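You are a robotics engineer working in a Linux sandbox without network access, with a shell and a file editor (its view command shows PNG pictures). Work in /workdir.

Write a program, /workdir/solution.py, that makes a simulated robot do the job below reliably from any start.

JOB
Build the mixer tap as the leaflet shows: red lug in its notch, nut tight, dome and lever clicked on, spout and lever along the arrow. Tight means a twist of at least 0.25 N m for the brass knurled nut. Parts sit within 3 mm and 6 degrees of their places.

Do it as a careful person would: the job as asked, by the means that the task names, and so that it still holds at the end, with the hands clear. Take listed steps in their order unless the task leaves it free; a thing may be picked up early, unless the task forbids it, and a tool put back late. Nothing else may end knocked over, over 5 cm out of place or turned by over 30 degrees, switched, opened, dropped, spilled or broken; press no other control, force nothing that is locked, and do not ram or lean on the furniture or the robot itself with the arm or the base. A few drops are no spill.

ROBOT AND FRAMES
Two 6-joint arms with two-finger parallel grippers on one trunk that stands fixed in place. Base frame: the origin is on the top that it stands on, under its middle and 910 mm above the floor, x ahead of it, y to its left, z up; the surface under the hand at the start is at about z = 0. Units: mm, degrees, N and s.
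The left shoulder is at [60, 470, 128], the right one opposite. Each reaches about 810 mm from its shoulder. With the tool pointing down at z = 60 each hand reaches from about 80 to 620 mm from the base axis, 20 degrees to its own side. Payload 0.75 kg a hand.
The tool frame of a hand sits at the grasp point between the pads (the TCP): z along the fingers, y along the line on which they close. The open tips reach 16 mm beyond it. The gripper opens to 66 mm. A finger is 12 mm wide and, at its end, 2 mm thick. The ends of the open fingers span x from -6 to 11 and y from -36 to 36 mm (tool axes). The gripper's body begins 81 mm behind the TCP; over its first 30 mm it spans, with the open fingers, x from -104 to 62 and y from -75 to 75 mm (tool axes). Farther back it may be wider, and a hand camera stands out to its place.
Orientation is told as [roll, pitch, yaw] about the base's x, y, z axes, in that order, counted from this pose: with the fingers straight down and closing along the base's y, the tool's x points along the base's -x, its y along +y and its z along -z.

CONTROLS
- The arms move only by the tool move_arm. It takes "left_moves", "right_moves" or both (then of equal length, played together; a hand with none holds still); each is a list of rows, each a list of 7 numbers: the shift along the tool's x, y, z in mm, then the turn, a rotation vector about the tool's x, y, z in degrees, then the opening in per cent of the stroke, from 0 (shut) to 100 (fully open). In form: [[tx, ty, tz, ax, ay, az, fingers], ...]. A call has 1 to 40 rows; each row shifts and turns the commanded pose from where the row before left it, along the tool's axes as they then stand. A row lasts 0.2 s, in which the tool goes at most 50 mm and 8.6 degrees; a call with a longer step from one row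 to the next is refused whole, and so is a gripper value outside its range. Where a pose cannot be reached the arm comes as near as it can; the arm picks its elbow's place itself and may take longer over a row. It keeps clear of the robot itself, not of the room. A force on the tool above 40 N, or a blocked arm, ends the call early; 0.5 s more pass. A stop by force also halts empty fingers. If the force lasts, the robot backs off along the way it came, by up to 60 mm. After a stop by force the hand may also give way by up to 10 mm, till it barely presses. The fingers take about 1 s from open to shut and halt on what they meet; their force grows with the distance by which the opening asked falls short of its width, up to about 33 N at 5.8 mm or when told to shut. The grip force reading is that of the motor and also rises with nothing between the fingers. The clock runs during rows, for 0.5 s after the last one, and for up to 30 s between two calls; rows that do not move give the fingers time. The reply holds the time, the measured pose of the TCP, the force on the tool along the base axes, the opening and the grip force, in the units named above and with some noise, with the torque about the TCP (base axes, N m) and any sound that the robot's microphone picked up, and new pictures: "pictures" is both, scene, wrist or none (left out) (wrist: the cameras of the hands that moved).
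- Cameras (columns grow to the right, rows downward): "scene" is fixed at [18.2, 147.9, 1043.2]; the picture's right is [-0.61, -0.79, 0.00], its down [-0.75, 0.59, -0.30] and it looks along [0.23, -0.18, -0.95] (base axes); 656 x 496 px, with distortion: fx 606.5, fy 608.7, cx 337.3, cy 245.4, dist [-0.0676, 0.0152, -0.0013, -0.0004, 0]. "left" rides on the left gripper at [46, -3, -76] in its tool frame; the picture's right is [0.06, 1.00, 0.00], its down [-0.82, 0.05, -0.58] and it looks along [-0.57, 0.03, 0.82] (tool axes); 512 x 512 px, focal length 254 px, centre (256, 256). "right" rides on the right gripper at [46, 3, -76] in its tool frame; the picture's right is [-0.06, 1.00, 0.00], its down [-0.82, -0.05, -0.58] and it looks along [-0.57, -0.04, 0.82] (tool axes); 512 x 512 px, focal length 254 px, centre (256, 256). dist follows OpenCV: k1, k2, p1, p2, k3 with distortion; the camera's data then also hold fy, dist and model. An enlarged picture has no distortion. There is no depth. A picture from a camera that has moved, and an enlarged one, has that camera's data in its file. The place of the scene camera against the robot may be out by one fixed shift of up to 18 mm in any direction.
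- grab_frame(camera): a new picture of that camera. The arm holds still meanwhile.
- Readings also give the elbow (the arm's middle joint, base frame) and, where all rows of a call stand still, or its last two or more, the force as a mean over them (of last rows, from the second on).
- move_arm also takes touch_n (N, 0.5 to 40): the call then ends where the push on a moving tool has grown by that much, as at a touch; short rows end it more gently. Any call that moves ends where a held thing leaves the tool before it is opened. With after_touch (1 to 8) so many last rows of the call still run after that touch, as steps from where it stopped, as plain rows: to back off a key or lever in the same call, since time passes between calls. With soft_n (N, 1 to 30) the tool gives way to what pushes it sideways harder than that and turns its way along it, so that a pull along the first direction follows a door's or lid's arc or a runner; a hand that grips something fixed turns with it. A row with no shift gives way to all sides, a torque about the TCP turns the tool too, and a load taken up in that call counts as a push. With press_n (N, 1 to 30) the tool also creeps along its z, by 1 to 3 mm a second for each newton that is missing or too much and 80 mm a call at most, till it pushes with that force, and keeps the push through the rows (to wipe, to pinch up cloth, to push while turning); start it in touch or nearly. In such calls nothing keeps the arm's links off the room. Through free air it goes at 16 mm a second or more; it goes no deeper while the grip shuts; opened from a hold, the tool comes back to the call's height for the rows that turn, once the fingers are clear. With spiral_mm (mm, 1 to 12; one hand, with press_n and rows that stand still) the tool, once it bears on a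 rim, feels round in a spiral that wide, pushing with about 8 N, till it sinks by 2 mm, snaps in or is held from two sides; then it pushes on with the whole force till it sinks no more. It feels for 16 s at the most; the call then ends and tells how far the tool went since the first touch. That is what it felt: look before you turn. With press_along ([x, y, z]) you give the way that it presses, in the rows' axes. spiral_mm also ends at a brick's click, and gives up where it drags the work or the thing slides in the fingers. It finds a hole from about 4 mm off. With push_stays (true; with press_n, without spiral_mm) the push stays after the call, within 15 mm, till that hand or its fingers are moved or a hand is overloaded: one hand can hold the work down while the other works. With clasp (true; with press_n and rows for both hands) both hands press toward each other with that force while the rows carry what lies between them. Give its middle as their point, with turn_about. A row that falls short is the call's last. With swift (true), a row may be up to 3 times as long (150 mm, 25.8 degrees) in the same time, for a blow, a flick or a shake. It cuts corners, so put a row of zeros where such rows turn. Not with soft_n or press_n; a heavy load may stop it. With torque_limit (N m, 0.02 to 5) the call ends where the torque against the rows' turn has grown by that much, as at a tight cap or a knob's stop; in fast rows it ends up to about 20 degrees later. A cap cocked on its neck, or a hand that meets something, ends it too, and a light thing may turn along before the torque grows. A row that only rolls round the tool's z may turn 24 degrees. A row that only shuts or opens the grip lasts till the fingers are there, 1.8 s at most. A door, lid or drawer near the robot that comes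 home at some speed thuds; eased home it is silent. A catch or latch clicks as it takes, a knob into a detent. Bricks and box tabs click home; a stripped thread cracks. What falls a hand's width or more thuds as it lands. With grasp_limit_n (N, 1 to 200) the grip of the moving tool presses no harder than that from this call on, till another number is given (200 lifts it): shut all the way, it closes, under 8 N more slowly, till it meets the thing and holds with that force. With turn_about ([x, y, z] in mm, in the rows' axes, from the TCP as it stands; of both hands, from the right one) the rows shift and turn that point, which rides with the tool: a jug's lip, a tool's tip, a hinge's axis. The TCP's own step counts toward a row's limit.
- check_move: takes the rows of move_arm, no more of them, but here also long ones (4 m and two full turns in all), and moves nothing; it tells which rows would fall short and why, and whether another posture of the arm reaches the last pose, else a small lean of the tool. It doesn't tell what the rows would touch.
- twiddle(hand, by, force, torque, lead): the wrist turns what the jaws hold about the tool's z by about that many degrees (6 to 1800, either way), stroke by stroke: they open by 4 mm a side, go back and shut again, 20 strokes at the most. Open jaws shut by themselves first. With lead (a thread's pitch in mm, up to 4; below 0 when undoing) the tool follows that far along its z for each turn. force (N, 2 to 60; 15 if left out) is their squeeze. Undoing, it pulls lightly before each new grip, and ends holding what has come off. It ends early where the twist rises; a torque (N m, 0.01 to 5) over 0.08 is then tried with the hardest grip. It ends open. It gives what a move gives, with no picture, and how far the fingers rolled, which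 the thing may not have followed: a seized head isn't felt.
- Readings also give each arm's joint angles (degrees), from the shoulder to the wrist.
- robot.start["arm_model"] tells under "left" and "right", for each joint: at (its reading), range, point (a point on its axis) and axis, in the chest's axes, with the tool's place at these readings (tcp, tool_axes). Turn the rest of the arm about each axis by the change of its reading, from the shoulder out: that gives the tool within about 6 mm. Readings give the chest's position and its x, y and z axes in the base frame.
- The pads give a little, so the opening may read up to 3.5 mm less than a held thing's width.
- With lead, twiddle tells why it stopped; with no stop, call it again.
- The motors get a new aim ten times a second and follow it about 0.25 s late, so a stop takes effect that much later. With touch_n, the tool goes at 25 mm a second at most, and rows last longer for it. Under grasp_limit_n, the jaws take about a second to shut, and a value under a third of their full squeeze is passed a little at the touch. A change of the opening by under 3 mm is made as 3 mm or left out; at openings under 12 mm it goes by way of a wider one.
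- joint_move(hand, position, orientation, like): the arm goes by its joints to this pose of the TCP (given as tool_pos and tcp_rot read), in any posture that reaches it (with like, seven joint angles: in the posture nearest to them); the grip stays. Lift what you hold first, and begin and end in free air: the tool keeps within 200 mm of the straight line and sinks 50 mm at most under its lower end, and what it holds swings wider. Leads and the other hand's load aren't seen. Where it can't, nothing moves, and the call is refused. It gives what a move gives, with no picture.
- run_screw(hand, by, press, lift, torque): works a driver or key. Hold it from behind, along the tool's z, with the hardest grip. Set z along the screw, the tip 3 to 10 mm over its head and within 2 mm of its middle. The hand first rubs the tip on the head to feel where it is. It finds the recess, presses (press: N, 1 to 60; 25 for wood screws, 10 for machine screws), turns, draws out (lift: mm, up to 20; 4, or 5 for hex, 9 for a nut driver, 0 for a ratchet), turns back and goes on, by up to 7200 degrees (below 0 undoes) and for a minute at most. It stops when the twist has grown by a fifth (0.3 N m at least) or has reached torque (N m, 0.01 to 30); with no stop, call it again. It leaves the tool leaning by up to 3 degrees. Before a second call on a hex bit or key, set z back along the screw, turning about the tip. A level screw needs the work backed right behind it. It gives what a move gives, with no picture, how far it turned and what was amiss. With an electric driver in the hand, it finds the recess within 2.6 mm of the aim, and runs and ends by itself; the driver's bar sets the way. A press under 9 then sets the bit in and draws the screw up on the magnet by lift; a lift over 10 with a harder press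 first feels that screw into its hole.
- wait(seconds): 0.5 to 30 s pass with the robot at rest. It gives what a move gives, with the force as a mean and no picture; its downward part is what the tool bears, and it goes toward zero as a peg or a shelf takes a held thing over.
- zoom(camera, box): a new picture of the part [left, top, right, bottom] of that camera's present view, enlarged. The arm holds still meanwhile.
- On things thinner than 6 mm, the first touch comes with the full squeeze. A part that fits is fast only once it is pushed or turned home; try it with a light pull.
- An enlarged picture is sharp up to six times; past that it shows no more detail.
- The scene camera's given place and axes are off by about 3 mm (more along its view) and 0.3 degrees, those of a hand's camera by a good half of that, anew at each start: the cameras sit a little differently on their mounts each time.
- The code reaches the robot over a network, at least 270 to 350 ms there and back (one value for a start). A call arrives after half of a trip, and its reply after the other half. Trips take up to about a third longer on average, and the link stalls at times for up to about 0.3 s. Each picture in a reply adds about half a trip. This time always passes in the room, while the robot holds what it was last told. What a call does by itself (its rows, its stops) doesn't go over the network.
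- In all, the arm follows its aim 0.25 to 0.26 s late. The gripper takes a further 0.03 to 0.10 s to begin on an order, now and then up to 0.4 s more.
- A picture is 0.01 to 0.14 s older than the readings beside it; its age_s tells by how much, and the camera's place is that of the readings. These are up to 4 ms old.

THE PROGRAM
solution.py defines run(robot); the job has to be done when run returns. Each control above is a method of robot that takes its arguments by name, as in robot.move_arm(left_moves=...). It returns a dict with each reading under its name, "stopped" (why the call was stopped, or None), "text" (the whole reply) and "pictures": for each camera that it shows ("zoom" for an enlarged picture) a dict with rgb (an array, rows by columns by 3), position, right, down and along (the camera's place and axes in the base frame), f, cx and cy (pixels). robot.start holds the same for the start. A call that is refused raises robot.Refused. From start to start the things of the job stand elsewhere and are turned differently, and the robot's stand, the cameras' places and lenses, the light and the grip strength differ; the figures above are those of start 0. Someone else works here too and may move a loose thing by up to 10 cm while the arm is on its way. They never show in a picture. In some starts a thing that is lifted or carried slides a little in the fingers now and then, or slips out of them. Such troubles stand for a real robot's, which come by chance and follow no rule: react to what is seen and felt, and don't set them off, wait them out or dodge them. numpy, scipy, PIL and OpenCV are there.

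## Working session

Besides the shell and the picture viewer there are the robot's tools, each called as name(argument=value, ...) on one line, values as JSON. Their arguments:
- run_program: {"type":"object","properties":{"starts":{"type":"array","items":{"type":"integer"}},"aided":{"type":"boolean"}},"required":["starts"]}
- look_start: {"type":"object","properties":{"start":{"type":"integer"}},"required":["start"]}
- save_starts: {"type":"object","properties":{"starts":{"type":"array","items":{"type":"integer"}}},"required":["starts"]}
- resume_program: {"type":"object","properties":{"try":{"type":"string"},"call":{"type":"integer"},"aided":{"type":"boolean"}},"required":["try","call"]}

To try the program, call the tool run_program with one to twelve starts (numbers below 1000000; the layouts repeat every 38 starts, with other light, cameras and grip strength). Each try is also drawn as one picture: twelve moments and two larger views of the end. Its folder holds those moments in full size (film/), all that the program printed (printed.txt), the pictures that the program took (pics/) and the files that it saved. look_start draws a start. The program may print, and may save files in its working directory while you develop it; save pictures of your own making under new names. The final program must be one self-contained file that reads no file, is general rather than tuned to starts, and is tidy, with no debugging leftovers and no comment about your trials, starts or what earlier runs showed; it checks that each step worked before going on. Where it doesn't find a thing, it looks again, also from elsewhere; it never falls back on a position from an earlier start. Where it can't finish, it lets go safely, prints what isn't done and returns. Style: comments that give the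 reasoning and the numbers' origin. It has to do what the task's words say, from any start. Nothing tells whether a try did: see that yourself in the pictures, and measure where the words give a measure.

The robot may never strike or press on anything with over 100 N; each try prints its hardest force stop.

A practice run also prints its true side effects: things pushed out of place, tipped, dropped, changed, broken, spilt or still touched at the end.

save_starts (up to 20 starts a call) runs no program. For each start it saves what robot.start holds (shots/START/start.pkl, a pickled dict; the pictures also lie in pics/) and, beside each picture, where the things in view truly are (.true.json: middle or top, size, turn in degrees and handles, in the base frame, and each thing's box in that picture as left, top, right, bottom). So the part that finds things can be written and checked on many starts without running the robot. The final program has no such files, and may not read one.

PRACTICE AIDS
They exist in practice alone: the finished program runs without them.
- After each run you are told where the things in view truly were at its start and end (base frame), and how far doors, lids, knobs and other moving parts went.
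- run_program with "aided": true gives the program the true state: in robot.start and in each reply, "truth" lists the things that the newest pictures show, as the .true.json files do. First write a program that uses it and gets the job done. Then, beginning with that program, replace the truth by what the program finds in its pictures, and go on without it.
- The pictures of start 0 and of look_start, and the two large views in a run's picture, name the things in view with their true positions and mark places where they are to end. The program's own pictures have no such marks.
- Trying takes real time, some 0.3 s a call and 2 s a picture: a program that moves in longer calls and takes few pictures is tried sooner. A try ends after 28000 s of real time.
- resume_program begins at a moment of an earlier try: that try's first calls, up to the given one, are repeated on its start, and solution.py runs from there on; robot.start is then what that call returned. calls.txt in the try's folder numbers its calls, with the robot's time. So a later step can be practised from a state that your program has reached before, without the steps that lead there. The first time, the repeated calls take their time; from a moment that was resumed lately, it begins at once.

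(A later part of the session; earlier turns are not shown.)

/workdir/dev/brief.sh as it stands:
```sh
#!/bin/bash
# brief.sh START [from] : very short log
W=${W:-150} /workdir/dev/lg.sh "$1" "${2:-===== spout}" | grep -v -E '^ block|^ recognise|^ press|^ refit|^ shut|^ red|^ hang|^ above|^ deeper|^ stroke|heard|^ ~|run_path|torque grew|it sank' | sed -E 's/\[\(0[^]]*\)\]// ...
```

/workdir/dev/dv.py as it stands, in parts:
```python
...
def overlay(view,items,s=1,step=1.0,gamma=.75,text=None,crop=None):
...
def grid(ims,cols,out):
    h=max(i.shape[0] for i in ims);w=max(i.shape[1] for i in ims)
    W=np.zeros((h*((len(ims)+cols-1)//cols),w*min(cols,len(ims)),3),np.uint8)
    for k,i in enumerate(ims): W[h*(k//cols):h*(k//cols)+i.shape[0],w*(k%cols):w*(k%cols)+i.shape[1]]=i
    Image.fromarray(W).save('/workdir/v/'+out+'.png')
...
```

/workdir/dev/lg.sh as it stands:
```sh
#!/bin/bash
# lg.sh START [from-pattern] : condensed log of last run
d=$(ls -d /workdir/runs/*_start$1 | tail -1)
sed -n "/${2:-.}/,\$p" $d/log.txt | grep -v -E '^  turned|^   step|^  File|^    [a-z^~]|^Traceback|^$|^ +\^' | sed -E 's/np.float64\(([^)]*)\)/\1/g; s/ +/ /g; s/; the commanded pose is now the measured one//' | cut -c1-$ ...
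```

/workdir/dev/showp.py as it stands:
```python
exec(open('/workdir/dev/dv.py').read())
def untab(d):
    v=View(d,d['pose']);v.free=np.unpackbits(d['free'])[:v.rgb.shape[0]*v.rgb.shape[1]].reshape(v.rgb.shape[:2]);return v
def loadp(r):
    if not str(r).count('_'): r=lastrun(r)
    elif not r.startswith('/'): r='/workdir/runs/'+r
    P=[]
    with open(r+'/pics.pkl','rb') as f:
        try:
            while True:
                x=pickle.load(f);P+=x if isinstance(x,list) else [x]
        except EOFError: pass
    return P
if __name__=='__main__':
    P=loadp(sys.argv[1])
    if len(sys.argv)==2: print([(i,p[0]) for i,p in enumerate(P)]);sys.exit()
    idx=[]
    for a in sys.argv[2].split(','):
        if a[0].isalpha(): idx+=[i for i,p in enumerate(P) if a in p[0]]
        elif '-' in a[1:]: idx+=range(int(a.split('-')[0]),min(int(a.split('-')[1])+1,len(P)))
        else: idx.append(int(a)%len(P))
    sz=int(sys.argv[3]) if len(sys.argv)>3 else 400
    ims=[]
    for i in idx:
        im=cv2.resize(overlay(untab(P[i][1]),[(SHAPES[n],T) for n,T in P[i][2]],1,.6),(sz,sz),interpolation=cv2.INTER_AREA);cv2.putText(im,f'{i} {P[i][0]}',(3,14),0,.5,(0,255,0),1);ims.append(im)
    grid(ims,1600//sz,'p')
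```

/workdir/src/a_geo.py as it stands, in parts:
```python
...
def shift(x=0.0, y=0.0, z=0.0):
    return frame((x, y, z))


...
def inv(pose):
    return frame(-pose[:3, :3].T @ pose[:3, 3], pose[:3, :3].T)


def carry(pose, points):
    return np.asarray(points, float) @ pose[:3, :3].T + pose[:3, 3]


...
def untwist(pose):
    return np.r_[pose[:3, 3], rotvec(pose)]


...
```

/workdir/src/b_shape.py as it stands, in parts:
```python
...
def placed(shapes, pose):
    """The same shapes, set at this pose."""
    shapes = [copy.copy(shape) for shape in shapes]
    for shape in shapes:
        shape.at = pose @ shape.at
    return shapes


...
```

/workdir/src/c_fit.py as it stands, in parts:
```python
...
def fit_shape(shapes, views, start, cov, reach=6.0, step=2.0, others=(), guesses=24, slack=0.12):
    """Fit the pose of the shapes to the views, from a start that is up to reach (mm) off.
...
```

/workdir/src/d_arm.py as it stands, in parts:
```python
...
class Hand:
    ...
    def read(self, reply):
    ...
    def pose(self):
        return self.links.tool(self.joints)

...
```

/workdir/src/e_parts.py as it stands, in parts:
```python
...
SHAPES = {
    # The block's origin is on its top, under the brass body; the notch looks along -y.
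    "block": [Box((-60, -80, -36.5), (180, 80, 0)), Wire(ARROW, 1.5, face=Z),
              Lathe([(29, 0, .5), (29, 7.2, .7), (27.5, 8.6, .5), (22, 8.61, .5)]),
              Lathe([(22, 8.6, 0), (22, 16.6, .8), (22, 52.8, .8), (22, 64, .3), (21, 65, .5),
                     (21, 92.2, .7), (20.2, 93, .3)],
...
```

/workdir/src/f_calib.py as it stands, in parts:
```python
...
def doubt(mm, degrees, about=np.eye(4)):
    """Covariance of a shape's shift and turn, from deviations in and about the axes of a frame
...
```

```bash
cd /workdir; for s in 52 59 60 61 62; do echo "--- $s"; dev/brief.sh $s | cut -c1-140; done
```

```text
--- 52
===== spout 189.8 115.3
choose spout 7.21 ('right', 19.4, 'lean', 86, 'way', 0)
 !! t=217.2 gap=0.0 F=[ 0.2 -0.4 0.5] T=[-0.06 0.07 0. ] stopped in row 5 (right hand): the held thing left the tool []
TROUBLE Trouble('stopped in row 5 (right hand): the held thing left the tool')
inspect spout 0.39 0.5 1110 mid [ 310. -196. 29.] tilt 90 yaw 120
choose spout 5.78 ('right', 19.4, 'lean', 77, 'way', 0)
check spout 0.64  [-0.76 0.51 49.47 0.89 3.95 0.51]
stroke spout -1 58.52 ('left', 'lean', 8.0, 'arc', -1)
check spout 0.59  [ 0.08 -0.07 8.27 0.32 -0.32 -1.28]
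===== cartridge 395.8 329.3
choose cartridge 0.4 ('left', 35.2, 'lean', 8, 'way', 0)
check cartridge 0.56  [ 0.42 -0.14 64.19 -0.19 -0.05 0.02]
===== nut 444.2 329.3
choose nut 1.87 ('left', 48.7, 'lean', 8, 'way', 0)
 !! t=502.1 gap=46.0 F=[0.4 0.2 6.4] T=[ 0.34 0.04 -0.03] None ['the left tool went since the first touch: [-0.1, 1.2, -0.3]']
check nut 0.73  [-0.08 -0. 84.61 0.19 -0.21 89.03]
stroke nut -300 308.72 ('left', 'lean', 0.0, 'arc', -300)
check nut 0.63  [ -0.3 0.15 80.11 0.45 -0.78 167.03]
===== dome 716.2 329.3
choose dome 1.48 ('left', 55.2, 'lean', 20, 'way', 0)
HOOK: no click by grip
check dome 0.65  [ 0.16 -0.26 63.88 0.22 0.12 -150.07]
stroke dome 0 44.32 ('left', 'lean', 16.0, 'arc', 0)
 click 10 [ -0. 0.15 64.02 -0.22 1.01 -150.09] t=787.6 gap=37.1 F=[-0.7 1.2 11.3] T=[ 0. -0.06 0. ]
 click 14 [ -0.66 1.21 63.78 -0.59 1.76 -149.99] t=789.7 gap=37.1 F=[-0.8 1.2 14.5] T=[ 0.24 0.07 -0.02]
 click 18 [ -1.01 1.82 63.74 -0.83 2.53 -150.1 ] t=791.7 gap=37.1 F=[-1.1 2. 18.3] T=[0.29 0.09 0.02]
 click 22 [ -0.93 1.72 62.99 -0.99 3.04 -150.12] t=793.7 gap=37.1 F=[-2.9 4.4 22.7] T=[ 0.26 0.22 -0.01]
check dome 0.62  [ -0.01 -0.2 62.94 0.23 -0.06 -150.18]
===== lever 807.0 329.3
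choose lever 2.77 ('left', 45, 'lean', 10, 'way', 0)
 !! t=862.7 gap=42.5 F=[-0.2 -0.8 6.7] T=[ 0.04 -0.11 -0.01] None ['the left tool went since the first touch: [-0.1, 3.9, -1.6]']
HOOK: no click by grip
check lever 0.58  [ 0.75 -1.03 120.32 -0.58 -0.42 -1.92]
stroke lever 0 44.31 ('left', 'lean', 16.0, 'arc', 0)
 click 10 [ 1.15 -1.06 121.17 -0.58 0.15 -1.6 ] t=894.3 gap=20.3 F=[ 0.7 -0.6 12.1] T=[ 0.12 0.14 -0.02]
 click 14 [ 1.01 -0.85 121.12 -0.11 0.54 -1.51] t=896.4 gap=20.3 F=[ 0.9 -0.9 14.3] T=[ 0.14 0.18 -0.01]
 click 18 [ 0.84 -0.44 121.19 0.66 1.01 -1.56] t=898.4 gap=20.3 F=[ 0.4 0.1 17.7] T=[ 0.18 0.16 -0.02]
 click 22 [ 1.01 -0.46 120.15 1.12 1.41 -1.57] t=900.4 gap=20.3 F=[-1. 2.1 22.8] T=[ 0.22 0.24 -0.03]
check lever 0.59  [ 0.67 -0.5 118.97 -0.8 -0.45 -2.03]
check spout 0.57  [-0.04 -0.28 9.58 0.15 -0.5 -1.78]
--- 59
===== spout 199.5 127.8
choose spout 11.85 ('right', 19.4, 'lean', 81, 'way', 3.3)
check spout 0.5  [ -0.61 0.18 65.41 3.09 8.2 -29.65]
stroke spout 30 88.34 ('left', 'lean', 0.0, 'arc', 30)
HOOK: no click by grip
check spout 0.47  [ 0.33 0.2 9.41 1.08 -0.64 -1.7 ]
stroke spout 0 59.99 ('left', 'lean', 0.0, 'arc', 0)
 click 10 [-0.98 -0.95 9.15 0.42 0.28 -2. ] t=386.4 gap=47.7 F=[-0.6 1.6 11.6] T=[ 0.08 0.31 -0.04]
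 click 14 [-0.65 -0.85 9.11 0.51 0.1 -2.02] t=388.4 gap=47.7 F=[-0.1 1.3 14.7] T=[ 0.15 0.42 -0.11]
 click 18 [-0.05 -0.72 9.02 0.67 -0.39 -1.97] t=390.4 gap=47.5 F=[-0.7 2.6 17.6] T=[ 0.16 0.49 -0.14]
 click 22 [ 0.21 -0.69 7.98 0.77 -0.63 -2.5 ] t=392.4 gap=47.3 F=[-1.6 5.3 22.4] T=[ 0.22 0.64 -0.22]
check spout 0.47  [ 0.17 0.41 8.78 0.4 -0.41 -1.67]
===== cartridge 406.0 284.4
choose cartridge 0.27 ('left', 35.2, 'lean', 8, 'way', 0)
check cartridge 0.54  [-0.39 -0.48 63.5 0.16 0.76 -2.55]
===== nut 458.1 284.4
choose nut 0.41 ('left', 48.7, 'lean', 10, 'way', 0)
TROUBLE Trouble('stopped in row 12 (left hand): the held thing left the tool')
inspect nut 0.3 0.3 519 mid [246. 332. 85.] tilt 98 yaw -3
inspect nut 0.61 0.61 997 mid [281. 208. 18.] tilt 1 yaw -91
choose nut 1.02 ('left', 48.7, 'lean', 0, 'way', 0)
 !! t=582.6 gap=47.5 F=[-0.8 0.4 7.1] T=[ 0.15 -0.08 -0.07] None ['the left tool went since the first touch: [0.2, 0.4, 0.0]']
check nut 0.57  [ 0.26 -0.22 86.11 -5.17 6.33 -1.85]
choose nut 0.0 ('left', 48.7, 'lean', 0, 'way', 0)
 !! t=642.7 gap=47.5 F=[-1.2 2.2 7. ] T=[ 0.04 -0.37 0.04] None ['the left tool went since the first touch: [0.1, -0.2, -0.2]']
check nut 0.64  [ 0.28 -0.48 83.92 0.14 0.3 -0.86]
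stroke nut -300 352.66 ('left', 'lean', 0.0, 'arc', -300)
check nut 0.56  [ 0.25 -0.38 79.35 0.52 -0.25 157.85]
===== dome 869.3 284.4
choose dome 0.0 ('left', 55.2, 'lean', 0, 'way', 0)
HOOK: no click by grip
check dome 0.57  [-0.4 -0.7 63.49 0.48 0.33 14.76]
stroke dome 0 59.99 ('left', 'lean', 0.0, 'arc', 0)
 click 10 [ 0.19 -1.03 63.57 0.11 -0.19 14.73] t=943.5 gap=36.9 F=[ 1.3 -2.4 10.9] T=[ 0.2 0.09 -0.01]
 click 14 [ 0.67 -1.04 63.51 0.2 -0.69 14.67] t=945.5 gap=36.9 F=[ 1. -2.2 14. ] T=[ 0.21 0.11 -0.04]
 click 18 [ 1.34 -0.81 62.47 0.56 -1.31 14.59] t=947.5 gap=36.9 F=[-0. -0.3 17.4] T=[ 0.39 -0.06 0.06]
check dome 0.56  [-0.09 -0.64 62.2 0.52 0.47 14.73]
===== lever 961.1 284.4
choose lever 0.4 ('left', 45, 'lean', 0, 'way', 0)
HOOK: no click by grip
check lever 0.55  [ -0.93 0.01 120.12 0.42 -0.96 -0.14]
stroke lever 0 59.85 ('left', 'lean', 0.0, 'arc', 0)
 click 10 [ -1.01 0.32 120.29 0.75 -1.74 -1.01] t=1023.9 gap=20.1 F=[ 1.7 -4.3 10.3] T=[ 0.23 -0.01 -0.01]
 click 14 [ -0.61 0.57 120.31 1.24 -2.61 -1.1 ] t=1026.0 gap=20.1 F=[ 1.2 -3.6 13.8] T=[0.27 0.03 0.02]
 click 18 [ -0.13 0.84 120.05 1.63 -3.31 -1.18] t=1028.0 gap=20.1 F=[ 0.8 -2.8 18. ] T=[ 0.32 -0.02 0.01]
 click 22 [ 0.09 0.97 119.8 1.97 -3.92 -1.25] t=1030.0 gap=20.1 F=[ 1.1 -3.1 23. ] T=[ 0.33 -0.01 0.01]
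 click 26 [ 0.84 0.71 119.26 2.31 -4.53 -1.33] t=1032.0 gap=19.9 F=[ 0.6 -2.4 27.4] T=[ 0.48 -0.05 0.05]
check lever 0.56  [ 0.86 0.62 118.44 0.18 -0.85 -0.61]
check spout 0.48  [-1. 0.71 5.61 0.49 1.36 -2.28]
--- 60
===== spout 204.9 130.5
choose spout 9.01 ('right', 19.4, 'lean', 86, 'way', 4.2)
TROUBLE Missing('spout')
inspect spout 0.29 0.44 1255 mid [ 213. -272. 27.] tilt 93 yaw 97
choose spout 9.3 ('right', 19.4, 'lean', 86, 'way', 4.2)
TROUBLE Missing('block')
spot block 0.37 [125.08 83.14 66. 0. 0. -3. ]
inspect spout 0.27 0.45 1203 mid [ 214. -272. 26.] tilt 91 yaw 95
choose spout 10.1 ('right', 19.4, 'lean', 86, 'way', 4.2)
check spout 0.52  [ 0.31 0.81 65.31 4.95 6.55 -104.44]
stroke spout 105 158.63 ('left', 'lean', 8.0, 'arc', 105)
HOOK: no click by grip
check spout 0.58  [-0.41 0.16 9.76 -0.03 0.68 -0.31]
stroke spout 0 59.99 ('left', 'lean', 0.0, 'arc', 0)
 click 10 [-0.88 -0.45 9.69 -0.03 0.06 0.37] t=586.5 gap=47.6 F=[-0.5 2.2 11.3] T=[ 0.24 0.35 -0.11]
 click 14 [-0.7 -1.03 9.58 -0.51 -0.08 0.4 ] t=588.6 gap=47.6 F=[-0.1 2.5 14.5] T=[ 0.31 0.43 -0.12]
 click 18 [-0.72 -0.89 8.64 -0.73 -0.12 0.11] t=590.6 gap=47.6 F=[-0.5 4.8 18. ] T=[ 0.32 0.49 -0.16]
check spout 0.58  [-0.6 1.65 9.59 1.39 1.16 0.37]
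===== cartridge 604.1 506.1
choose cartridge 11.09 ('left', 35.2, 'lean', 45, 'way', 3.5)
check cartridge 0.59  [ -0.17 -0.61 71.17 -3.78 1.34 -46.29]
choose cartridge 0.03 ('left', 35.2, 'lean', 0, 'way', 0)
check cartridge 0.6  [ 0.38 0.31 64.95 0.05 -0.14 -0.55]
===== nut 695.8 506.1
choose nut 0.29 ('left', 48.7, 'lean', 0, 'way', 0)
 !! t=748.4 gap=47.6 F=[-0.8 1.3 6.7] T=[-0.17 -0.06 0.02] None ['the left tool went since the first touch: [0.0, 0.0, -0.1]']
check nut 0.56  [ 0.02 0.27 85.71 0.05 0.16 120.11]
stroke nut -300 346.2 ('left', 'lean', 8.0, 'arc', -300)
check nut 0.54  [ 0.33 0.91 81.45 0.25 -0.53 172.21]
===== dome 972.5 506.1
choose dome 0.14 ('left', 55.2, 'lean', 8, 'way', 0)
HOOK: no click by grip
check dome 0.59  [ 0.45 0.73 65.16 0.08 0.52 -104.88]
stroke dome 0 59.98 ('left', 'lean', 0.0, 'arc', 0)
 click 10 [ 0.72 -0.67 65. -0.57 -0.09 -104.86] t=1031.7 gap=36.9 F=[-0.6 2.5 11.8] T=[ 0.07 -0.02 0.01]
 click 14 [ 0.82 -1.1 64.96 -0.66 -0.3 -104.85] t=1033.8 gap=36.9 F=[-1. 2.6 14.9] T=[0.26 0.01 0. ]
 click 18 [ 0.84 -1.48 64.9 -0.82 -0.73 -104.82] t=1035.8 gap=36.9 F=[-1.6 2.8 18.4] T=[ 0.31 -0.01 0.02]
 click 22 [ 0.74 -0.57 63.81 -0.82 -0.73 -104.82] t=1037.8 gap=36.9 F=[-2. 5.8 23.2] T=[ 0.49 -0.15 0.05]
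check dome 0.47  [ 0.87 0.49 64.7 0.14 -0.07 -104.91]
===== lever 1050.9 506.1
choose lever 1.68 ('left', 45, 'lean', 0, 'way', 0)
HOOK: no click by grip
check lever 0.55  [ -0.89 0.47 119.41 -0.27 1.04 -0.57]
stroke lever 0 59.99 ('left', 'lean', 0.0, 'arc', 0)
 click 10 [ -0.62 -0.07 119.39 -1.29 0.1 -0.29] t=1111.6 gap=20.3 F=[-1.1 2.2 11.6] T=[ 0.11 -0.16 0.02]
 click 14 [ -0.58 -0.21 119.36 -1.49 0.05 -0.38] t=1113.7 gap=20.3 F=[-1.2 2.7 15. ] T=[ 0.27 -0.14 0.02]
 click 18 [ -0.49 -0.45 119.36 -1.97 -0.09 -0.35] t=1115.7 gap=20.3 F=[-1.1 2.8 19.3] T=[ 0.37 -0.22 0.05]
 click 22 [ -0.42 -0.72 119.29 -2.36 -0.2 -0.33] t=1117.7 gap=20.3 F=[-1.6 3. 23.4] T=[ 0.48 -0.21 0.05]
 click 26 [ -0.35 -0.09 118.58 -2.36 -0.2 -0.33] t=1119.8 gap=20.3 F=[-1.8 5.8 27.5] T=[ 0.58 -0.25 0.13]
check lever 0.57  [ -0.81 0.3 118.36 0.22 1.6 -1.2 ]
check spout 0.52  [-0.83 0.82 9.18 -0.14 0.81 -0.24]
--- 61
===== spout 191.0 117.7
choose spout 4.55 ('right', 54.4, 'lean', 32, 'way', 0)
check spout 0.62  [-0.17 0.18 9.78 -0.13 0.7 0.04]
stroke spout 0 58.01 ('right', 'lean', 8.0, 'arc', 0)
HOOK: no click by grip
check spout 0.58  [-0.3 -0.1 9.15 0.52 -0.07 0.74]
stroke spout 0 55.07 ('right', 'lean', 8.0, 'arc', 0)
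 click 10 [-0.1 -1.28 8.2 -0.07 -0.31 1.68] t=305.3 gap=47.8 F=[2.5 4.1 9.8] T=[-0.3 -0.1 0.01]
 click 14 [-0.47 -2.21 8.12 -0.76 0.09 1.72] t=307.4 gap=47.8 F=[ 1.4 2.6 13. ] T=[-0.29 -0.02 -0.01]
 click 18 [-0.64 -2.7 6.92 -1.2 0.34 1.76] t=309.4 gap=47.8 F=[-0.1 0.3 16.9] T=[-0.32 0.03 -0.02]
check spout 0.6  [-0.31 -0.18 8.28 -0.22 0.57 0.06]
===== cartridge 201.7 322.7
choose cartridge 0.85 ('left', 35.2, 'lean', 16, 'way', 0)
check cartridge 0.53  [-0.49 0.48 63.77 0.15 0.11 -0.01]
===== nut 384.1 329.5
choose nut 2.53 ('left', 48.7, 'lean', 16, 'way', 0)
 !! t=435.1 gap=47.5 F=[-1.8 0.2 7. ] T=[ 0.17 -0.01 -0.04] None ['the left tool went since the first touch: [0.1, 1.0, -0.3]']
check nut 0.59  [ 0.27 -0.37 84.23 -0.77 0.07 106.76]
stroke nut -300 116.35 ('left', 'lean', 25.0, 'arc', -135)
check nut 0.63  [ 0.08 -0.31 79.61 0.1 -0.73 -134.82]
===== dome 681.3 329.5
choose dome 0.55 ('left', 55.2, 'lean', 16, 'way', 0)
TROUBLE Missing('dome')
inspect dome 0.12 0.12 632 mid [245. 150. 39.] tilt 25 yaw -90
inspect dome 0.7 0.7 643 mid [311. 139. 37.] tilt 0 yaw -90
choose dome 0.64 ('left', 55.2, 'lean', 16, 'way', 0)
HOOK: no click by grip
check dome 0.59  [ 0. -0.56 64.49 0.07 0.16 90.47]
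stroke dome 0 44.31 ('left', 'lean', 16.0, 'arc', 0)
 click 10 [-0.94 1.03 63.53 1.29 -0.13 90.46] t=792.9 gap=36.7 F=[ 2.8 -4.4 9.7] T=[ 0.1 0.13 -0.04]
 click 14 [-1.6 2.23 63.54 2.25 -0.43 90.48] t=794.9 gap=36.7 F=[ 2. -3.2 13.5] T=[0.18 0.1 0. ]
 click 18 [-2.34 3.62 63.59 3.3 -0.86 90.46] t=796.9 gap=36.7 F=[ 0.9 -2. 17.5] T=[0.2 0.12 0. ]
 click 22 [-2.08 3.79 62.7 3.84 -0.96 90.59] t=798.9 gap=36.7 F=[-0.2 -0.2 22.8] T=[0.22 0.14 0.03]
check dome 0.56  [ 0.1 -0.26 62.76 0.05 0.03 90.8 ]
===== lever 812.3 329.5
choose lever 3.1 ('left', 45, 'lean', 10, 'way', 0)
HOOK: no click by grip
check lever 0.5  [ -1.41 -0.29 119.78 -1.51 0.41 -0.79]
stroke lever 0 43.67 ('left', 'lean', 16.0, 'arc', 0)
 click 10 [ -2.02 0.53 118.47 -0.59 1.54 0.03] t=877.9 gap=20.0 F=[ 0.4 -1.4 10.8] T=[ 0.13 0.26 -0.06]
 click 14 [ -2.16 1.09 118.43 0.21 1.94 0.07] t=879.9 gap=20.0 F=[ 0. -0.8 14. ] T=[ 0.12 0.27 -0.04]
 click 18 [ -2.31 1.65 118.23 1.13 2.19 0.06] t=882.0 gap=20.0 F=[-1.1 0.9 18. ] T=[ 0.11 0.31 -0.03]
 click 22 [ -2.08 1.41 117.43 1.6 2.38 0.07] t=884.0 gap=20.0 F=[-2.4 2.8 23.4] T=[ 0.17 0.45 -0.1 ]
check lever 0.47  [ -1.37 -0.78 117.87 -1.22 -0.02 0.24]
check spout 0.49  [-0.13 -0.26 9.03 0.77 -0.13 -0.3 ]
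--- 62
===== spout 203.6 129.2
choose spout 7.71 ('right', 19.4, 'lean', 77, 'way', 3.3)
TROUBLE Trouble('the spout does not go down')
inspect spout 0.28 0.46 1136 mid [ 353. -300. 26.] tilt 89 yaw 96
choose spout 9.63 ('right', 19.4, 'lean', 81, 'way', 3.3)
check spout 0.64  [ -0.99 0.43 66.14 -0.01 9.6 -29.97]
stroke spout 30 86.2 ('left', 'lean', 8.0, 'arc', 30)
HOOK: no click by grip
check spout 0.52  [-0.44 -0.52 10.32 -0.54 -0.22 -0.55]
stroke spout 0 59.99 ('left', 'lean', 0.0, 'arc', 0)
 click 10 [ 0.23 -0.03 10.87 0.3 -0.12 -0.44] t=571.0 gap=47.9 F=[ 1.3 -2.9 9.7] T=[ 0.07 0.29 -0.02]
 click 14 [ 0.91 0.13 10.78 0.5 -0.7 -0.4 ] t=573.2 gap=47.5 F=[ 0.2 -0.2 13.6] T=[ 0.09 0.42 -0.07]
 click 18 [ 1.44 0.43 10.81 0.74 -1.13 -0.37] t=575.2 gap=47.5 F=[-1. 2.4 17.5] T=[ 0.28 0.29 -0.03]
 click 22 [ 1.86 0.77 10.65 0.94 -1.48 -0.35] t=577.3 gap=47.5 F=[-2.3 4.4 22.9] T=[0.34 0.26 0.01]
 click 26 [ 1.56 0.73 9.63 1.03 -1.66 -0.42] t=579.3 gap=47.5 F=[-3.2 6.7 26.3] T=[0.46 0.25 0. ]
check spout 0.48  [-0.1 -0.1 9.17 -0.11 -0.12 -0.24]
===== cartridge 593.2 490.6
choose cartridge 0.01 ('left', 35.2, 'lean', 0, 'way', 0)
check cartridge 0.45  [ 0.25 -0.39 65.35 0.21 0.48 1.14]
===== nut 645.4 490.6
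choose nut 1.14 ('left', 48.7, 'lean', 0, 'way', 0)
 !! t=702.6 gap=47.2 F=[-0.9 1.4 7.1] T=[ 0.31 -0.2 -0.05] None ['the left tool went since the first touch: [0.1, -0.2, -0.1]']
check nut 0.51  [ 0. -0.17 85.51 0.04 0.21 -74.88]
stroke nut -300 352.6 ('left', 'lean', 0.0, 'arc', -300)
check nut 0.6  [ -0.06 -0.33 80.84 -0.07 0.28 -112.09]
===== dome 960.9 490.6
choose dome 0.17 ('left', 55.2, 'lean', 8, 'way', 0)
HOOK: no click by grip
check dome 0.45  [ -0.3 -0.37 65.25 -0.47 0.71 -29.97]
stroke dome 0 56.07 ('left', 'lean', 8.0, 'arc', 0)
 click 10 [ 0.14 -0.12 63.65 0.18 0.55 -30.04] t=1027.1 gap=37.0 F=[-1.2 1. 10.7] T=[0.07 0.21 0. ]
check dome 0.44  [ -0.14 -0.39 64.32 0.1 0.53 -29.87]
===== lever 1041.1 490.6
choose lever 1.53 ('left', 45, 'lean', 0, 'way', 0)
HOOK: no click by grip
check lever 0.52  [ 0.29 -0.4 119.69 -1.21 0.16 -0.64]
stroke lever 0 56.07 ('left', 'lean', 8.0, 'arc', 0)
 click 10 [ 1.78 0.52 118.67 0.58 -1.83 -0.88] t=1110.8 gap=20.5 F=[-0.3 -0.7 11.3] T=[ 0.22 0.01 -0.01]
 click 14 [ 1.99 0.58 118.64 0.78 -2.41 -0.86] t=1112.9 gap=20.5 F=[-0. -1.5 14.3] T=[ 0.24 0.05 -0.01]
 click 18 [ 1.78 0.29 117.72 1.01 -2.85 -0.82] t=1115.1 gap=20.1 F=[-1.2 0.7 17.7] T=[0.33 0.03 0.01]
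check lever 0.46  [ 0.53 -0.5 118.57 -1.81 -1.23 -0.04]
check spout 0.39  [ 0.23 -0.87 10.2 -0.46 -1.32 -1.73]
```

```bash
cd /workdir; W=160 dev/lg.sh 62 | grep -E '^calib|seat'; W=160 dev/lg.sh 62 '===== spout' | head -42; python3 dev/showp.py 62 | tr -d "'" | fold -w 200 | head -4; for s in 52 59 60; do W=160 dev/lg.sh $s '===== spout' | grep -E '^ block|^ hang|^ above' | head -7;done
```

```text
left seat [ 2.99 -0.99 -3.24 0.23 0.36 -0.13] 0.67
right seat [ 0.08 0.25 -1.25 -0.11 0.22 -0.01] 0.64
calibrated [280.83 24.29 65.4 0.64 -0.33 -81.1 ] [0.89 0.89 0.69 2.22 1.63 1.46 0.97 1.73] [-1.37 0.05 0.03 2.17 0.66 0.89] [-0.4 0.13 -0.01 -0.76 0.22 -0.06]
===== spout 203.6 129.2
choose spout 7.71 ('right', 19.4, 'lean', 77, 'way', 3.3)
 refit spout 0.63 285 1 [-1.03 1.33 -2.57 0.08 0.43 -1.27]
 shut spout t=226.6 gap=20.5 F=[-0.1 0.3 4. ] T=[-0.04 0.02 0.02]
 refit spout 0.55 139 1 [-1.25 0.56 1.05 1.79 0.79 1.65]
 block 0.51 118 1 top moved [-1.14 1.89 -0.34] [-0.11 -0.29 -1.38]
 refit spout 0.67 137 1 [ 0.48 1.07 0.1 1.04 -0.17 1.88]
 above [ 0.02 -0.21 96.14 -0.26 -0.15 -30.2 ] t=247.6 gap=20.5 F=[-3.1 -2.4 -2.7] T=[ 0.03 -0.07 -0.13]
 refit spout 0.57 131 1 [-3.53 0.22 3.41 0.1 2.51 -0.09]
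 hang 86 [ -2.86 1.51 91.98 1.16 3.18 -29.97] t=254.2 gap=20.5 F=[-2.6 -6.6 11.2] T=[ 0.6 -0.04 0.11]
 block 0.58 346 1 top moved [-0.25 -0.5 -0.51] [-0.11 -0.03 -0.16]
 refit spout 0.65 131 1 [ 2.22 -3.49 -0.61 -2.38 -1.04 1.14]
 above [ -0.41 -0.29 96.77 -0.09 0.13 -29.91] t=268.8 gap=20.5 F=[-1.6 -0.8 -2.5] T=[ 0. -0.11 -0.04]
 refit spout 0.5 129 1 [-5. -0.73 4.22 -0.58 3.39 -0.41]
 hang 86 [ -4.49 0.55 91.86 0.35 3.64 -30.14] t=276.7 gap=21.1 F=[-3.5 -7.4 14.4] T=[ 0.64 -0.05 0.12]
 block 0.58 276 1 top moved [ 0.11 0.12 -0.49] [ 0.04 -0. 0.05]
 refit spout 0.58 124 1 [ 4.5 -4.35 -1.64 -1.52 -1.97 2.65]
 above [ -0.32 0.01 95.6 0. -0.15 -30. ] t=297.8 gap=20.5 F=[-1.2 -1.4 -4.3] T=[ 0. -0.04 0.03]
 refit spout 0.59 122 1 [-5.32 -0.16 3.42 0.54 3.04 -0.36]
 hang 86 [ -5.04 2. 92.1 1.51 3.16 -30.17] t=303.9 gap=21.4 F=[-1.6 -4.5 9. ] T=[ 0.72 -0.11 0.09]
<run_path>.Trouble: the spout does not go down
TROUBLE Trouble('the spout does not go down')
 recognise spout [(0.44, 89), (0.1, 113)]
inspect spout 0.28 0.46 1136 mid [ 353. -300. 26.] tilt 89 yaw 96
choose spout 9.63 ('right', 19.4, 'lean', 81, 'way', 3.3)
 refit spout 0.61 376 1 [-1.43 -1.54 -3.13 0.3 0.02 1.38]
 shut spout t=357.3 gap=20.5 F=[0.8 0.4 4.8] T=[-0.11 0.1 0.05]
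 refit spout 0.53 139 1 [-0.93 -0.52 -0.14 -0.22 0.62 0.29]
 refit spout 0.62 140 1 [ 0.08 0.26 0.29 -0.16 -0.14 2.04]
 above [ -0.26 -0.22 96.3 0.04 0.21 -29.91] t=383.9 gap=20.1 F=[ 1. 1.3 -1.8] T=[0.02 0.03 0.09]
 refit spout 0.59 143 1 [-1.16 -0.38 1.85 -0.08 0.99 0.51]
 hang 86 [ -1.08 0.18 91.71 0.19 1.74 -29.37] t=389.4 gap=20.5 F=[-5. -8.9 10.1] T=[ 0.44 -0.02 -0.04]
 block 0.51 70 6 top moved [ 0.43 7.71 -0.37] [ 0.12 -0.08 -3.09]
 refit spout 0.5 134 3 [ 3.22 -12.87 -1.67 0.49 -1.39 9.77]
 refit spout 0.63 135 1 [ 0.75 0. 0.29 0.01 -0.5 0.85]
 above [ 0.24 -0.34 95.03 0.08 -0.34 -29.92] t=413.8 gap=20.5 F=[-2.7 -2.3 -1.9] T=[ 0.06 0. -0.08]
 refit spout 0.64 129 1 [-1.95 -1.77 3.18 -1.21 1.87 0.85]
 hang 86 [ -3.07 0.07 91.71 -0.51 3.36 -29.02] t=417.8 gap=20.5 F=[-1.9 -4.8 3.4] T=[ 0.58 -0.09 0.06]
 block 0.44 269 6 top moved [-13.88 2.17 0.26] [-0.21 -0.03 -0.06]
 refit spout 0.68 129 1 [ 0.62 0.21 -0.25 0.03 -0.35 -0.43]
 above [ 0.54 -0.07 95.8 -0.02 -0.14 -29.94] t=430.6 gap=20.1 F=[-3.2 -3.3 -2.8] T=[-0.01 -0.09 -0.06]
 refit spout 0.61 120 1 [ 2.41 -2.18 -1.23 -0.08 -1.47 1.17]
[(0, insp spout), (1, insp spout), (2, insp nut), (3, insp nut), (4, insp dome), (5, insp dome), (6, insp cartridge), (7, insp cartridge), (8, insp lever), (9, insp lever), (10, refit spout), (11, ref
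it spout), (12, block), (13, refit spout), (14, refit spout), (15, block), (16, refit spout), (17, refit spout), (18, block), (19, refit spout), (20, refit spout), (21, insp spout), (22, insp spout), 
(23, refit spout), (24, refit spout), (25, refit spout), (26, refit spout), (27, block), (28, refit spout), (29, refit spout), (30, refit spout), (31, block), (32, refit spout), (33, refit spout), (34
, refit spout), (35, refit spout), (36, block), (37, block), (38, check spout), (39, check spout), (40, refit spout), (41, block), (42, block), (43, check spout), (44, check spout), (45, refit spout),
 block 0.63 812 1 top moved [ 1.55 -0.29 -0.75] [0.18 0.19 0.15]
 above [-0.39 -0.4 95.08 0.12 0.17 0.18] t=295.9 gap=20.3 F=[ 0.5 0.7 -2. ] T=[-0.05 -0.08 -0.03]
 hang 86 [ 0.01 -0.17 84.98 -0.54 -0.04 0.33] t=297.3 gap=20.3 F=[ 0.5 0.7 -1.3] T=[-0.07 -0.03 -0.07]
 hang 74 [ 0.42 -0.01 73.84 -0.06 -0.2 0.15] t=299.3 gap=20.3 F=[ 0. -0.2 -1.6] T=[-0.01 -0.05 0.04]
 hang 62 [ 1.35 -0.26 60.56 -0.12 -0.1 0.1 ] t=301.4 gap=20.3 F=[-0.2 1.2 -0.9] T=[-0.09 -0.07 0.01]
 block 0.45 1519 1 top moved [-0.6 0.92 1.07] [-0.02 -0.03 -0.29]
 block 0.54 1504 1 top moved [-1.57 -0.47 -0.95] [-0.18 -0.02 0.28]
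 block 0.61 333 1 top moved [ 1.71 -1.09 -0.9 ] [-0.54 -1.02 -0.44]
 above [ 0.5 -0.31 95.93 0.07 0.03 -30.25] t=242.4 gap=20.1 F=[ 2.2 2. -2.9] T=[0.04 0.02 0.08]
 hang 86 [ 1.21 -0.18 86.74 0.28 0.02 -30.18] t=245.3 gap=20.1 F=[-0.7 -0.6 -2.5] T=[-0.06 -0.05 0.07]
 hang 74 [ 1.41 -0.62 74.14 -0.18 -0.31 -29.93] t=247.4 gap=20.1 F=[-1.3 -2.4 -0.3] T=[-0.04 0.01 -0.01]
 hang 62 [ 0.55 -0.08 62.3 -1.03 0.04 -29.71] t=258.1 gap=19.9 F=[-3.1 -4.8 -0.7] T=[-0.11 -0.07 0.12]
 block 0.31 1397 1 top moved [-1.8 1.15 1.74] [0.31 0.61 0.06]
 block 0.4 2011 1 top moved [-1. 1.06 -0.76] [ 0.3 -0.2 0.53]
 block 0.57 695 1 top moved [-1.48 1.46 -1.36] [-0.07 -0.13 -0.37]
 above [ -0.72 -0.1 96.1 0.12 -0.19 -104.98] t=252.3 gap=20.3 F=[-2.1 -2.1 -2.9] T=[ 0.07 -0.03 -0.11]
 hang 86 [ -2.34 5.05 94.01 3.54 2.31 -104.4 ] t=257.5 gap=20.8 F=[ -4. -13.7 15.3] T=[0.64 0.15 0.23]
 block 0.32 586 6 top moved [-9.24 24.1 -2.23] [ 0.45 -0.66 -5.54]
 block 0.45 658 1 top moved [-4.17 0.73 -2.98] [-0.26 -1.25 0.15]
 above [ -0.02 -0.63 94.76 -0.29 -0.1 -104.97] t=335.7 gap=20.3 F=[-0.4 -2.8 -2.9] T=[-0.02 -0.05 0.03]
 hang 86 [ 0.31 0.99 91.45 2.65 0.5 -105.11] t=344.6 gap=20.5 F=[ -4.3 -17.2 16.6] T=[ 0.52 -0.01 0.01]
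```

```bash
cd /workdir; W=160 dev/lg.sh 60 | grep -E '^calib|seat'; W=160 dev/lg.sh 60 '===== spout' | head -62 | grep -v recog; python3 dev/showp.py 62 12,13,14,15,16,17,18,19,20,25,26,27 400
```

```text
left seat [-2.36 -0.97 1.6 0.16 0.26 0.1 ] 0.75
right seat [-1.07 -0.15 -0.86 -0.15 0.32 -0.05] 0.72
calibrated [131.94 26.22 66.67 -0.13 -0.51 8.04] [1.61 0.66 0.89 1.52 1.09 0.87 0.92 1.33] [-1.08 -0.35 0.17 0.33 1.75 -1.07] [-0.13 -0.39 0.26 0.11 0.51 -1.82]
===== spout 204.9 130.5
choose spout 9.01 ('right', 19.4, 'lean', 86, 'way', 4.2)
 refit spout 0.59 294 1 [-0.44 -3.53 -0.61 -2.93 -0.1 0.01]
 shut spout t=230.2 gap=20.3 F=[-1. -1.2 -0.1] T=[-0.07 0.01 -0.01]
 refit spout 0.56 129 1 [ 0.38 0.71 1.68 -0.02 0.65 0.27]
 block 0.57 695 1 top moved [-1.48 1.46 -1.36] [-0.07 -0.13 -0.37]
 refit spout 0.56 126 1 [ 0.83 0.3 0.2 -0.77 0.23 -0.08]
 above [ -0.72 -0.1 96.1 0.12 -0.19 -104.98] t=252.3 gap=20.3 F=[-2.1 -2.1 -2.9] T=[ 0.07 -0.03 -0.11]
 refit spout 0.58 128 1 [-2.96 -0.08 3. 0.46 2.35 0.29]
 hang 86 [ -2.34 5.05 94.01 3.54 2.31 -104.4 ] t=257.5 gap=20.8 F=[ -4. -13.7 15.3] T=[0.64 0.15 0.23]
 block 0.32 586 6 top moved [-9.24 24.1 -2.23] [ 0.45 -0.66 -5.54]
 refit spout 0.11 121 3 [ 5.13 -3.12 -0.53 -1.93 -3.78 -1.4 ]
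<run_path>.Missing: spout
TROUBLE Missing('spout')
inspect spout 0.29 0.44 1255 mid [ 213. -272. 27.] tilt 93 yaw 97
choose spout 9.3 ('right', 19.4, 'lean', 86, 'way', 4.2)
 refit spout 0.62 289 1 [-0.63 -3.85 -0.82 -2.86 -0.02 0.04]
 shut spout t=313.5 gap=20.3 F=[0.6 1.2 3.9] T=[-0.03 0.24 -0.02]
 refit spout 0.6 137 1 [-0.43 0.61 2.04 -0.01 0.87 0.25]
 block 0.45 658 1 top moved [-4.17 0.73 -2.98] [-0.26 -1.25 0.15]
 refit spout 0.58 136 1 [ 0.58 0.48 0.64 -0.02 0.18 0.14]
 above [ -0.02 -0.63 94.76 -0.29 -0.1 -104.97] t=335.7 gap=20.3 F=[-0.4 -2.8 -2.9] T=[-0.02 -0.05 0.03]
 refit spout 0.59 131 1 [-1.43 1.69 2.19 0.98 1.55 -0.31]
 hang 86 [ 0.31 0.99 91.45 2.65 0.5 -105.11] t=344.6 gap=20.5 F=[ -4.3 -17.2 16.6] T=[ 0.52 -0.01 0.01]
 block 0.08 701 6 top moved [-9.91 -3.99 0.78] [0.27 0.02 0.9 ]
<run_path>.Missing: block
TROUBLE Missing('block')
spot block 0.37 [125.08 83.14 66. 0. 0. -3. ]
 block 0.44 2181 1 top moved [-3.18 3.29 -4.19] [ 0.19 -2.3 -1.82]
inspect spout 0.27 0.45 1203 mid [ 214. -272. 26.] tilt 91 yaw 95
choose spout 10.1 ('right', 19.4, 'lean', 86, 'way', 4.2)
 refit spout 0.65 263 1 [-1.18 -1.93 0.35 -0.86 0.26 -0.24]
 shut spout t=442.2 gap=20.3 F=[-0.5 0.2 3.4] T=[ 0.11 0.15 -0.02]
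 refit spout 0.59 124 1 [-0.04 0.25 1.87 -0.13 0.82 1.28]
 block 0.52 675 1 top moved [-1.6 0.82 -3.39] [-0.41 -0.97 -0.35]
 refit spout 0.59 122 1 [ 0.28 -0.13 0.34 -0.24 0.25 0.53]
 above [ -0.21 -0.65 96.32 0.1 -0.29 -105.12] t=462.1 gap=20.3 F=[-2.2 -3.2 -2.6] T=[ 0.03 -0.04 -0.13]
 refit spout 0.53 122 1 [ 0.3 -0.16 0.12 -0.64 -0.03 0.44]
 hang 86 [ 1.15 -0.53 88.41 -0.32 0.76 -104.78] t=472.8 gap=20.3 F=[-0.6 -3.1 -4. ] T=[-0.06 0.1 0.01]
 refit spout 0.56 120 1 [ 0.84 2.44 -0.43 0.76 -0.31 -0.77]
 hang 74 [ 1.01 -1.18 72.21 0.31 -1.17 -105.72] t=477.7 gap=20.3 F=[-0.6 1.9 -1.4] T=[0.07 0.08 0.1 ]
 refit spout 0.55 118 1 [-0.06 0.54 0.08 0.07 0. -0.75]
 hang 62 [ -0.1 -0.24 64.33 0.39 0.01 -105.85] t=479.9 gap=20.3 F=[-2.3 -5.8 1.1] T=[-0.06 -0.16 -0.07]
 block 0.27 1359 6 top moved [0.27 0.57 1.38] [-0.04 0.01 -0.03]
check spout 0.52 [(0.52, 745), (0.5, 189)] [ 0.31 0.81 65.31 4.95 6.55 -104.44]
stroke spout 105 158.63 ('left', 'lean', 8.0, 'arc', 105)
 refit spout 0.59 475 1 [-0.53 -1.32 0.26 -0.93 -0.32 0.12]
 shut spout t=520.6 gap=52.8 F=[ 0.8 -5.5 1. ] T=[ 0.27 -0.04 0.03]
 press 5 {} [ 1.14 -2.08 37.44 -1.62 -0.61 0.27] t=539.1 gap=52.8 F=[-0.1 0.8 2. ] T=[0.06 0.32 0. ]
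 press 5 {} [ 1.12 -2.19 37.13 -1.72 -0.61 0.28] t=542.4 gap=52.8 F=[-0.8 4.2 6.3] T=[ 0.25 0.3 -0.03]
 !! t=549.7 gap=52.8 F=[0.2 1.6 5.3] T=[ 0.04 -0.49 0.13] stopped in row 5 (left hand): it sank and bears again, or is held from two sides ['the left tool went 
 press 6 {'spiral_mm': np.int64(3)} [ 0.03 -1.37 10.12 -2.09 1.22 -0.12] t=549.7 gap=52.8 F=[0.2 1.6 5.3] T=[ 0.04 -0.49 0.13]
 press 7 {} [ 0.24 -1.69 10.09 -2.39 1.03 -0.27] t=551.6 gap=52.8 F=[-1.4 3. 7.4] T=[ 0.27 -0.49 0.04]
HOOK: no click by grip
 press 1 {} [ 0.25 -1.61 10.29 -2.4 0.94 -0.45] t=554.0 gap=52.8 F=[-0.9 1.6 3.3] T=[-0.01 -0.49 0.03]
 block 0.46 1788 1 top moved [-0.27 0.15 0.71] [ 0.01 -0.2 -0.04]
check spout 0.58 [(0.59, 561), (0.61, 329), (0.19, 32)] [-0.41 0.16 9.76 -0.03 0.68 -0.31]
stroke spout 0 59.99 ('left', 'lean', 0.0, 'arc', 0)
 refit spout 0.61 288 1 [-0.64 -0.21 -0.04 0.1 -0.6 0.77]
 shut spout t=582.1 gap=47.8 F=[ 0.2 -1.5 -0.6] T=[0.07 0.01 0.02]
```

View /workdir/v/p.png

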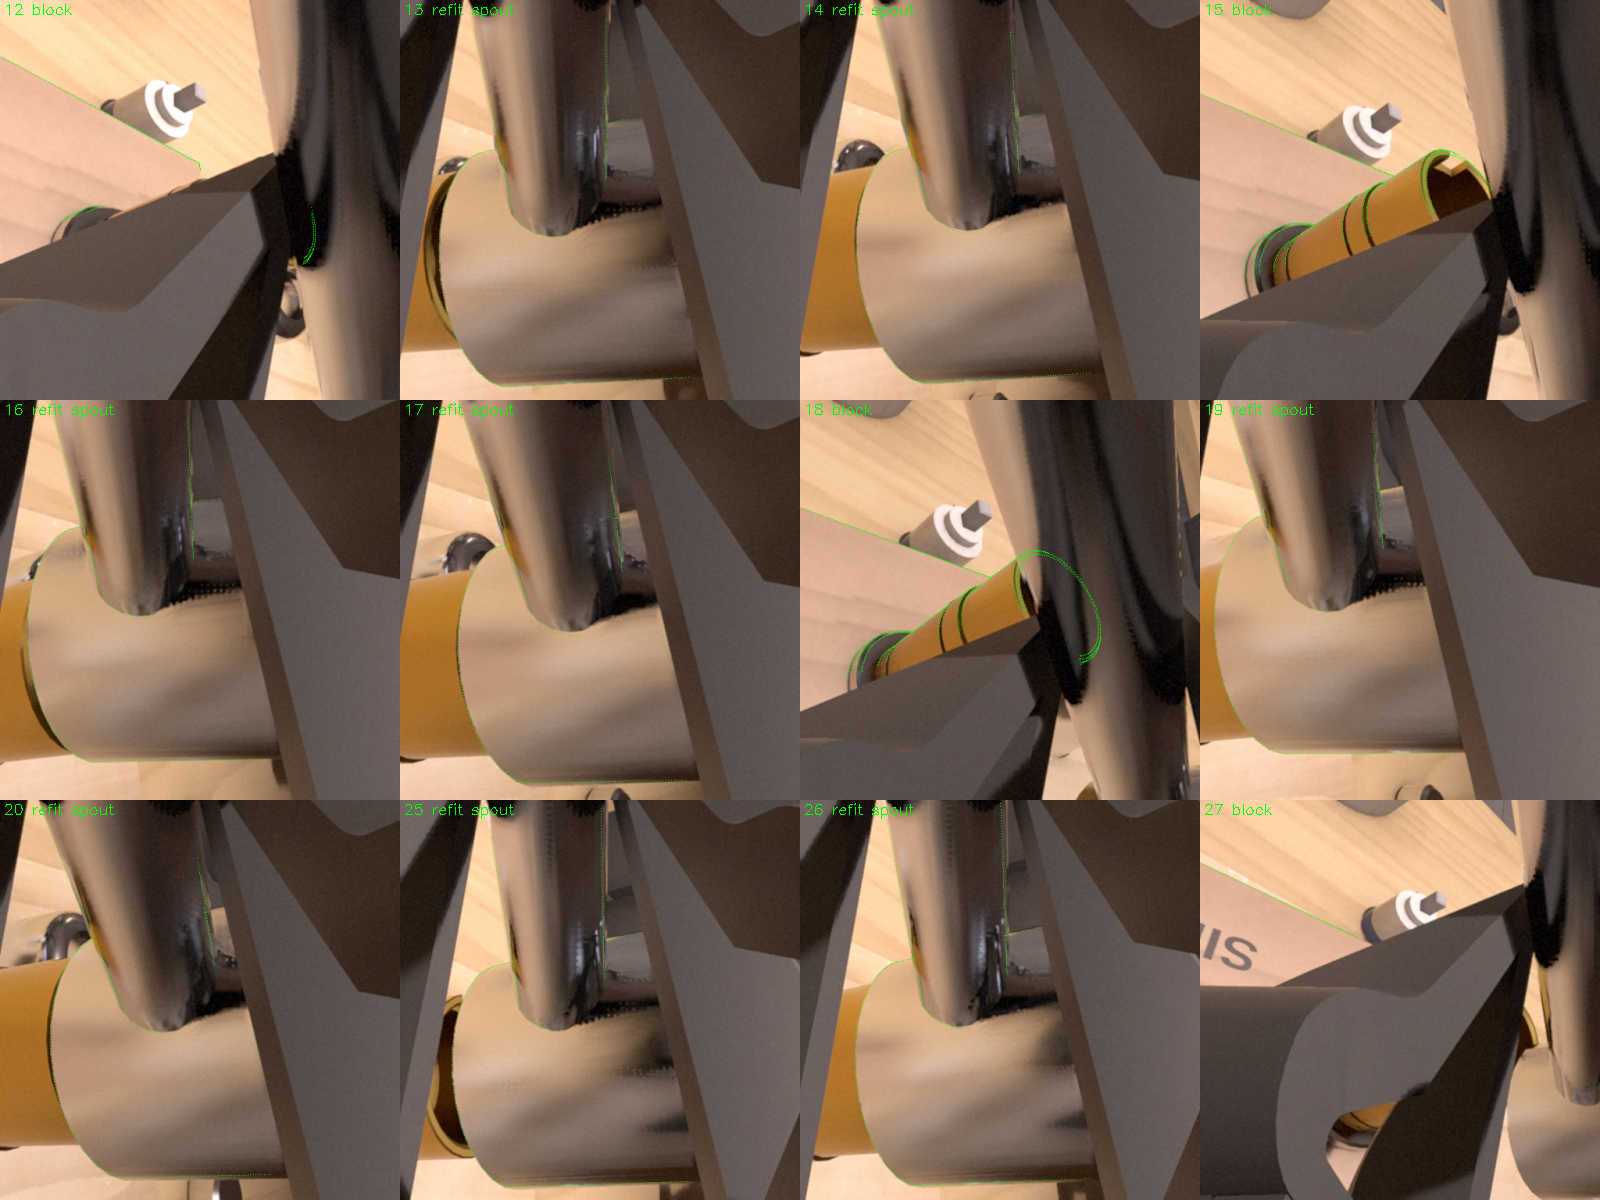

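```bash
cd /workdir; cat > dev/rim.py <<'E'
exec(open('/workdir/dev/showp.py').read().split("if __name__")[0])
def log(*a): pass
P=loadp(sys.argv[1]);ims=[];B=None;want=[int(a) for a in sys.argv[2].split(',')]
for i,(tag,d,items) in enumerate(P):
    if tag=='block': B=items[0][1]
    if i in want:
        v=untab(d);S=items[0][1]
        f=fit_shape(SHAPES['block'][2:],[v],B,doubt((3,3,2),.3,shift(z=85)),reach=5,others=placed(SHAPES['spout'],S),guesses=60,step=1)
        print(i,'believed',untwist(inv(B)@S),'body top moved',carry(inv(B)@f.pose,[0,0,93])-[0,0,93],round(f.score,2),round(f.seen),'eye',carry(inv(B),v.pose[:3,3]).round())
        ims.append(cv2.resize(overlay(v,[(SHAPES['spout'],S),(SHAPES['block'][2:],B),(SHAPES['block'][2:],f.pose)],2,.5),(800,800),interpolation=cv2.INTER_AREA)[250:,:530])
grid(ims,3,'p')
E
python3 dev/rim.py 62 13,14,16,17,25,26
```

```text
13 believed [  0.53   1.09  97.27   0.83  -0.87 -27.74] body top moved [ 0.27 -1.13  0.52] 0.7 30 eye [146.  -2. 190.]
14 believed [ -2.86   1.51  91.98   1.16   3.18 -29.97] body top moved [ 0.29 -1.    0.13] 0.53 28 eye [148.  -9. 177.]
16 believed [  0.95  -4.66  96.86  -3.48  -1.12 -28.36] body top moved [ 1.13 -0.67 -0.07] 0.63 42 eye [146.  -5. 191.]
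17 believed [ -4.49   0.55  91.86   0.35   3.64 -30.14] body top moved [ 0.97 -0.45  0.25] 0.5 41 eye [146. -12. 181.]
25 believed [  0.66  -0.63 106.05   1.32  -0.54 -27.23] body top moved [ 1.08 -0.87 -0.64] 0.68 36 eye [138.  11. 197.]
26 believed [ -1.08   0.18  91.71   0.19   1.74 -29.37] body top moved [ 1.41 -1.15 -0.41] 0.72 21 eye [141.   6. 177.]
```

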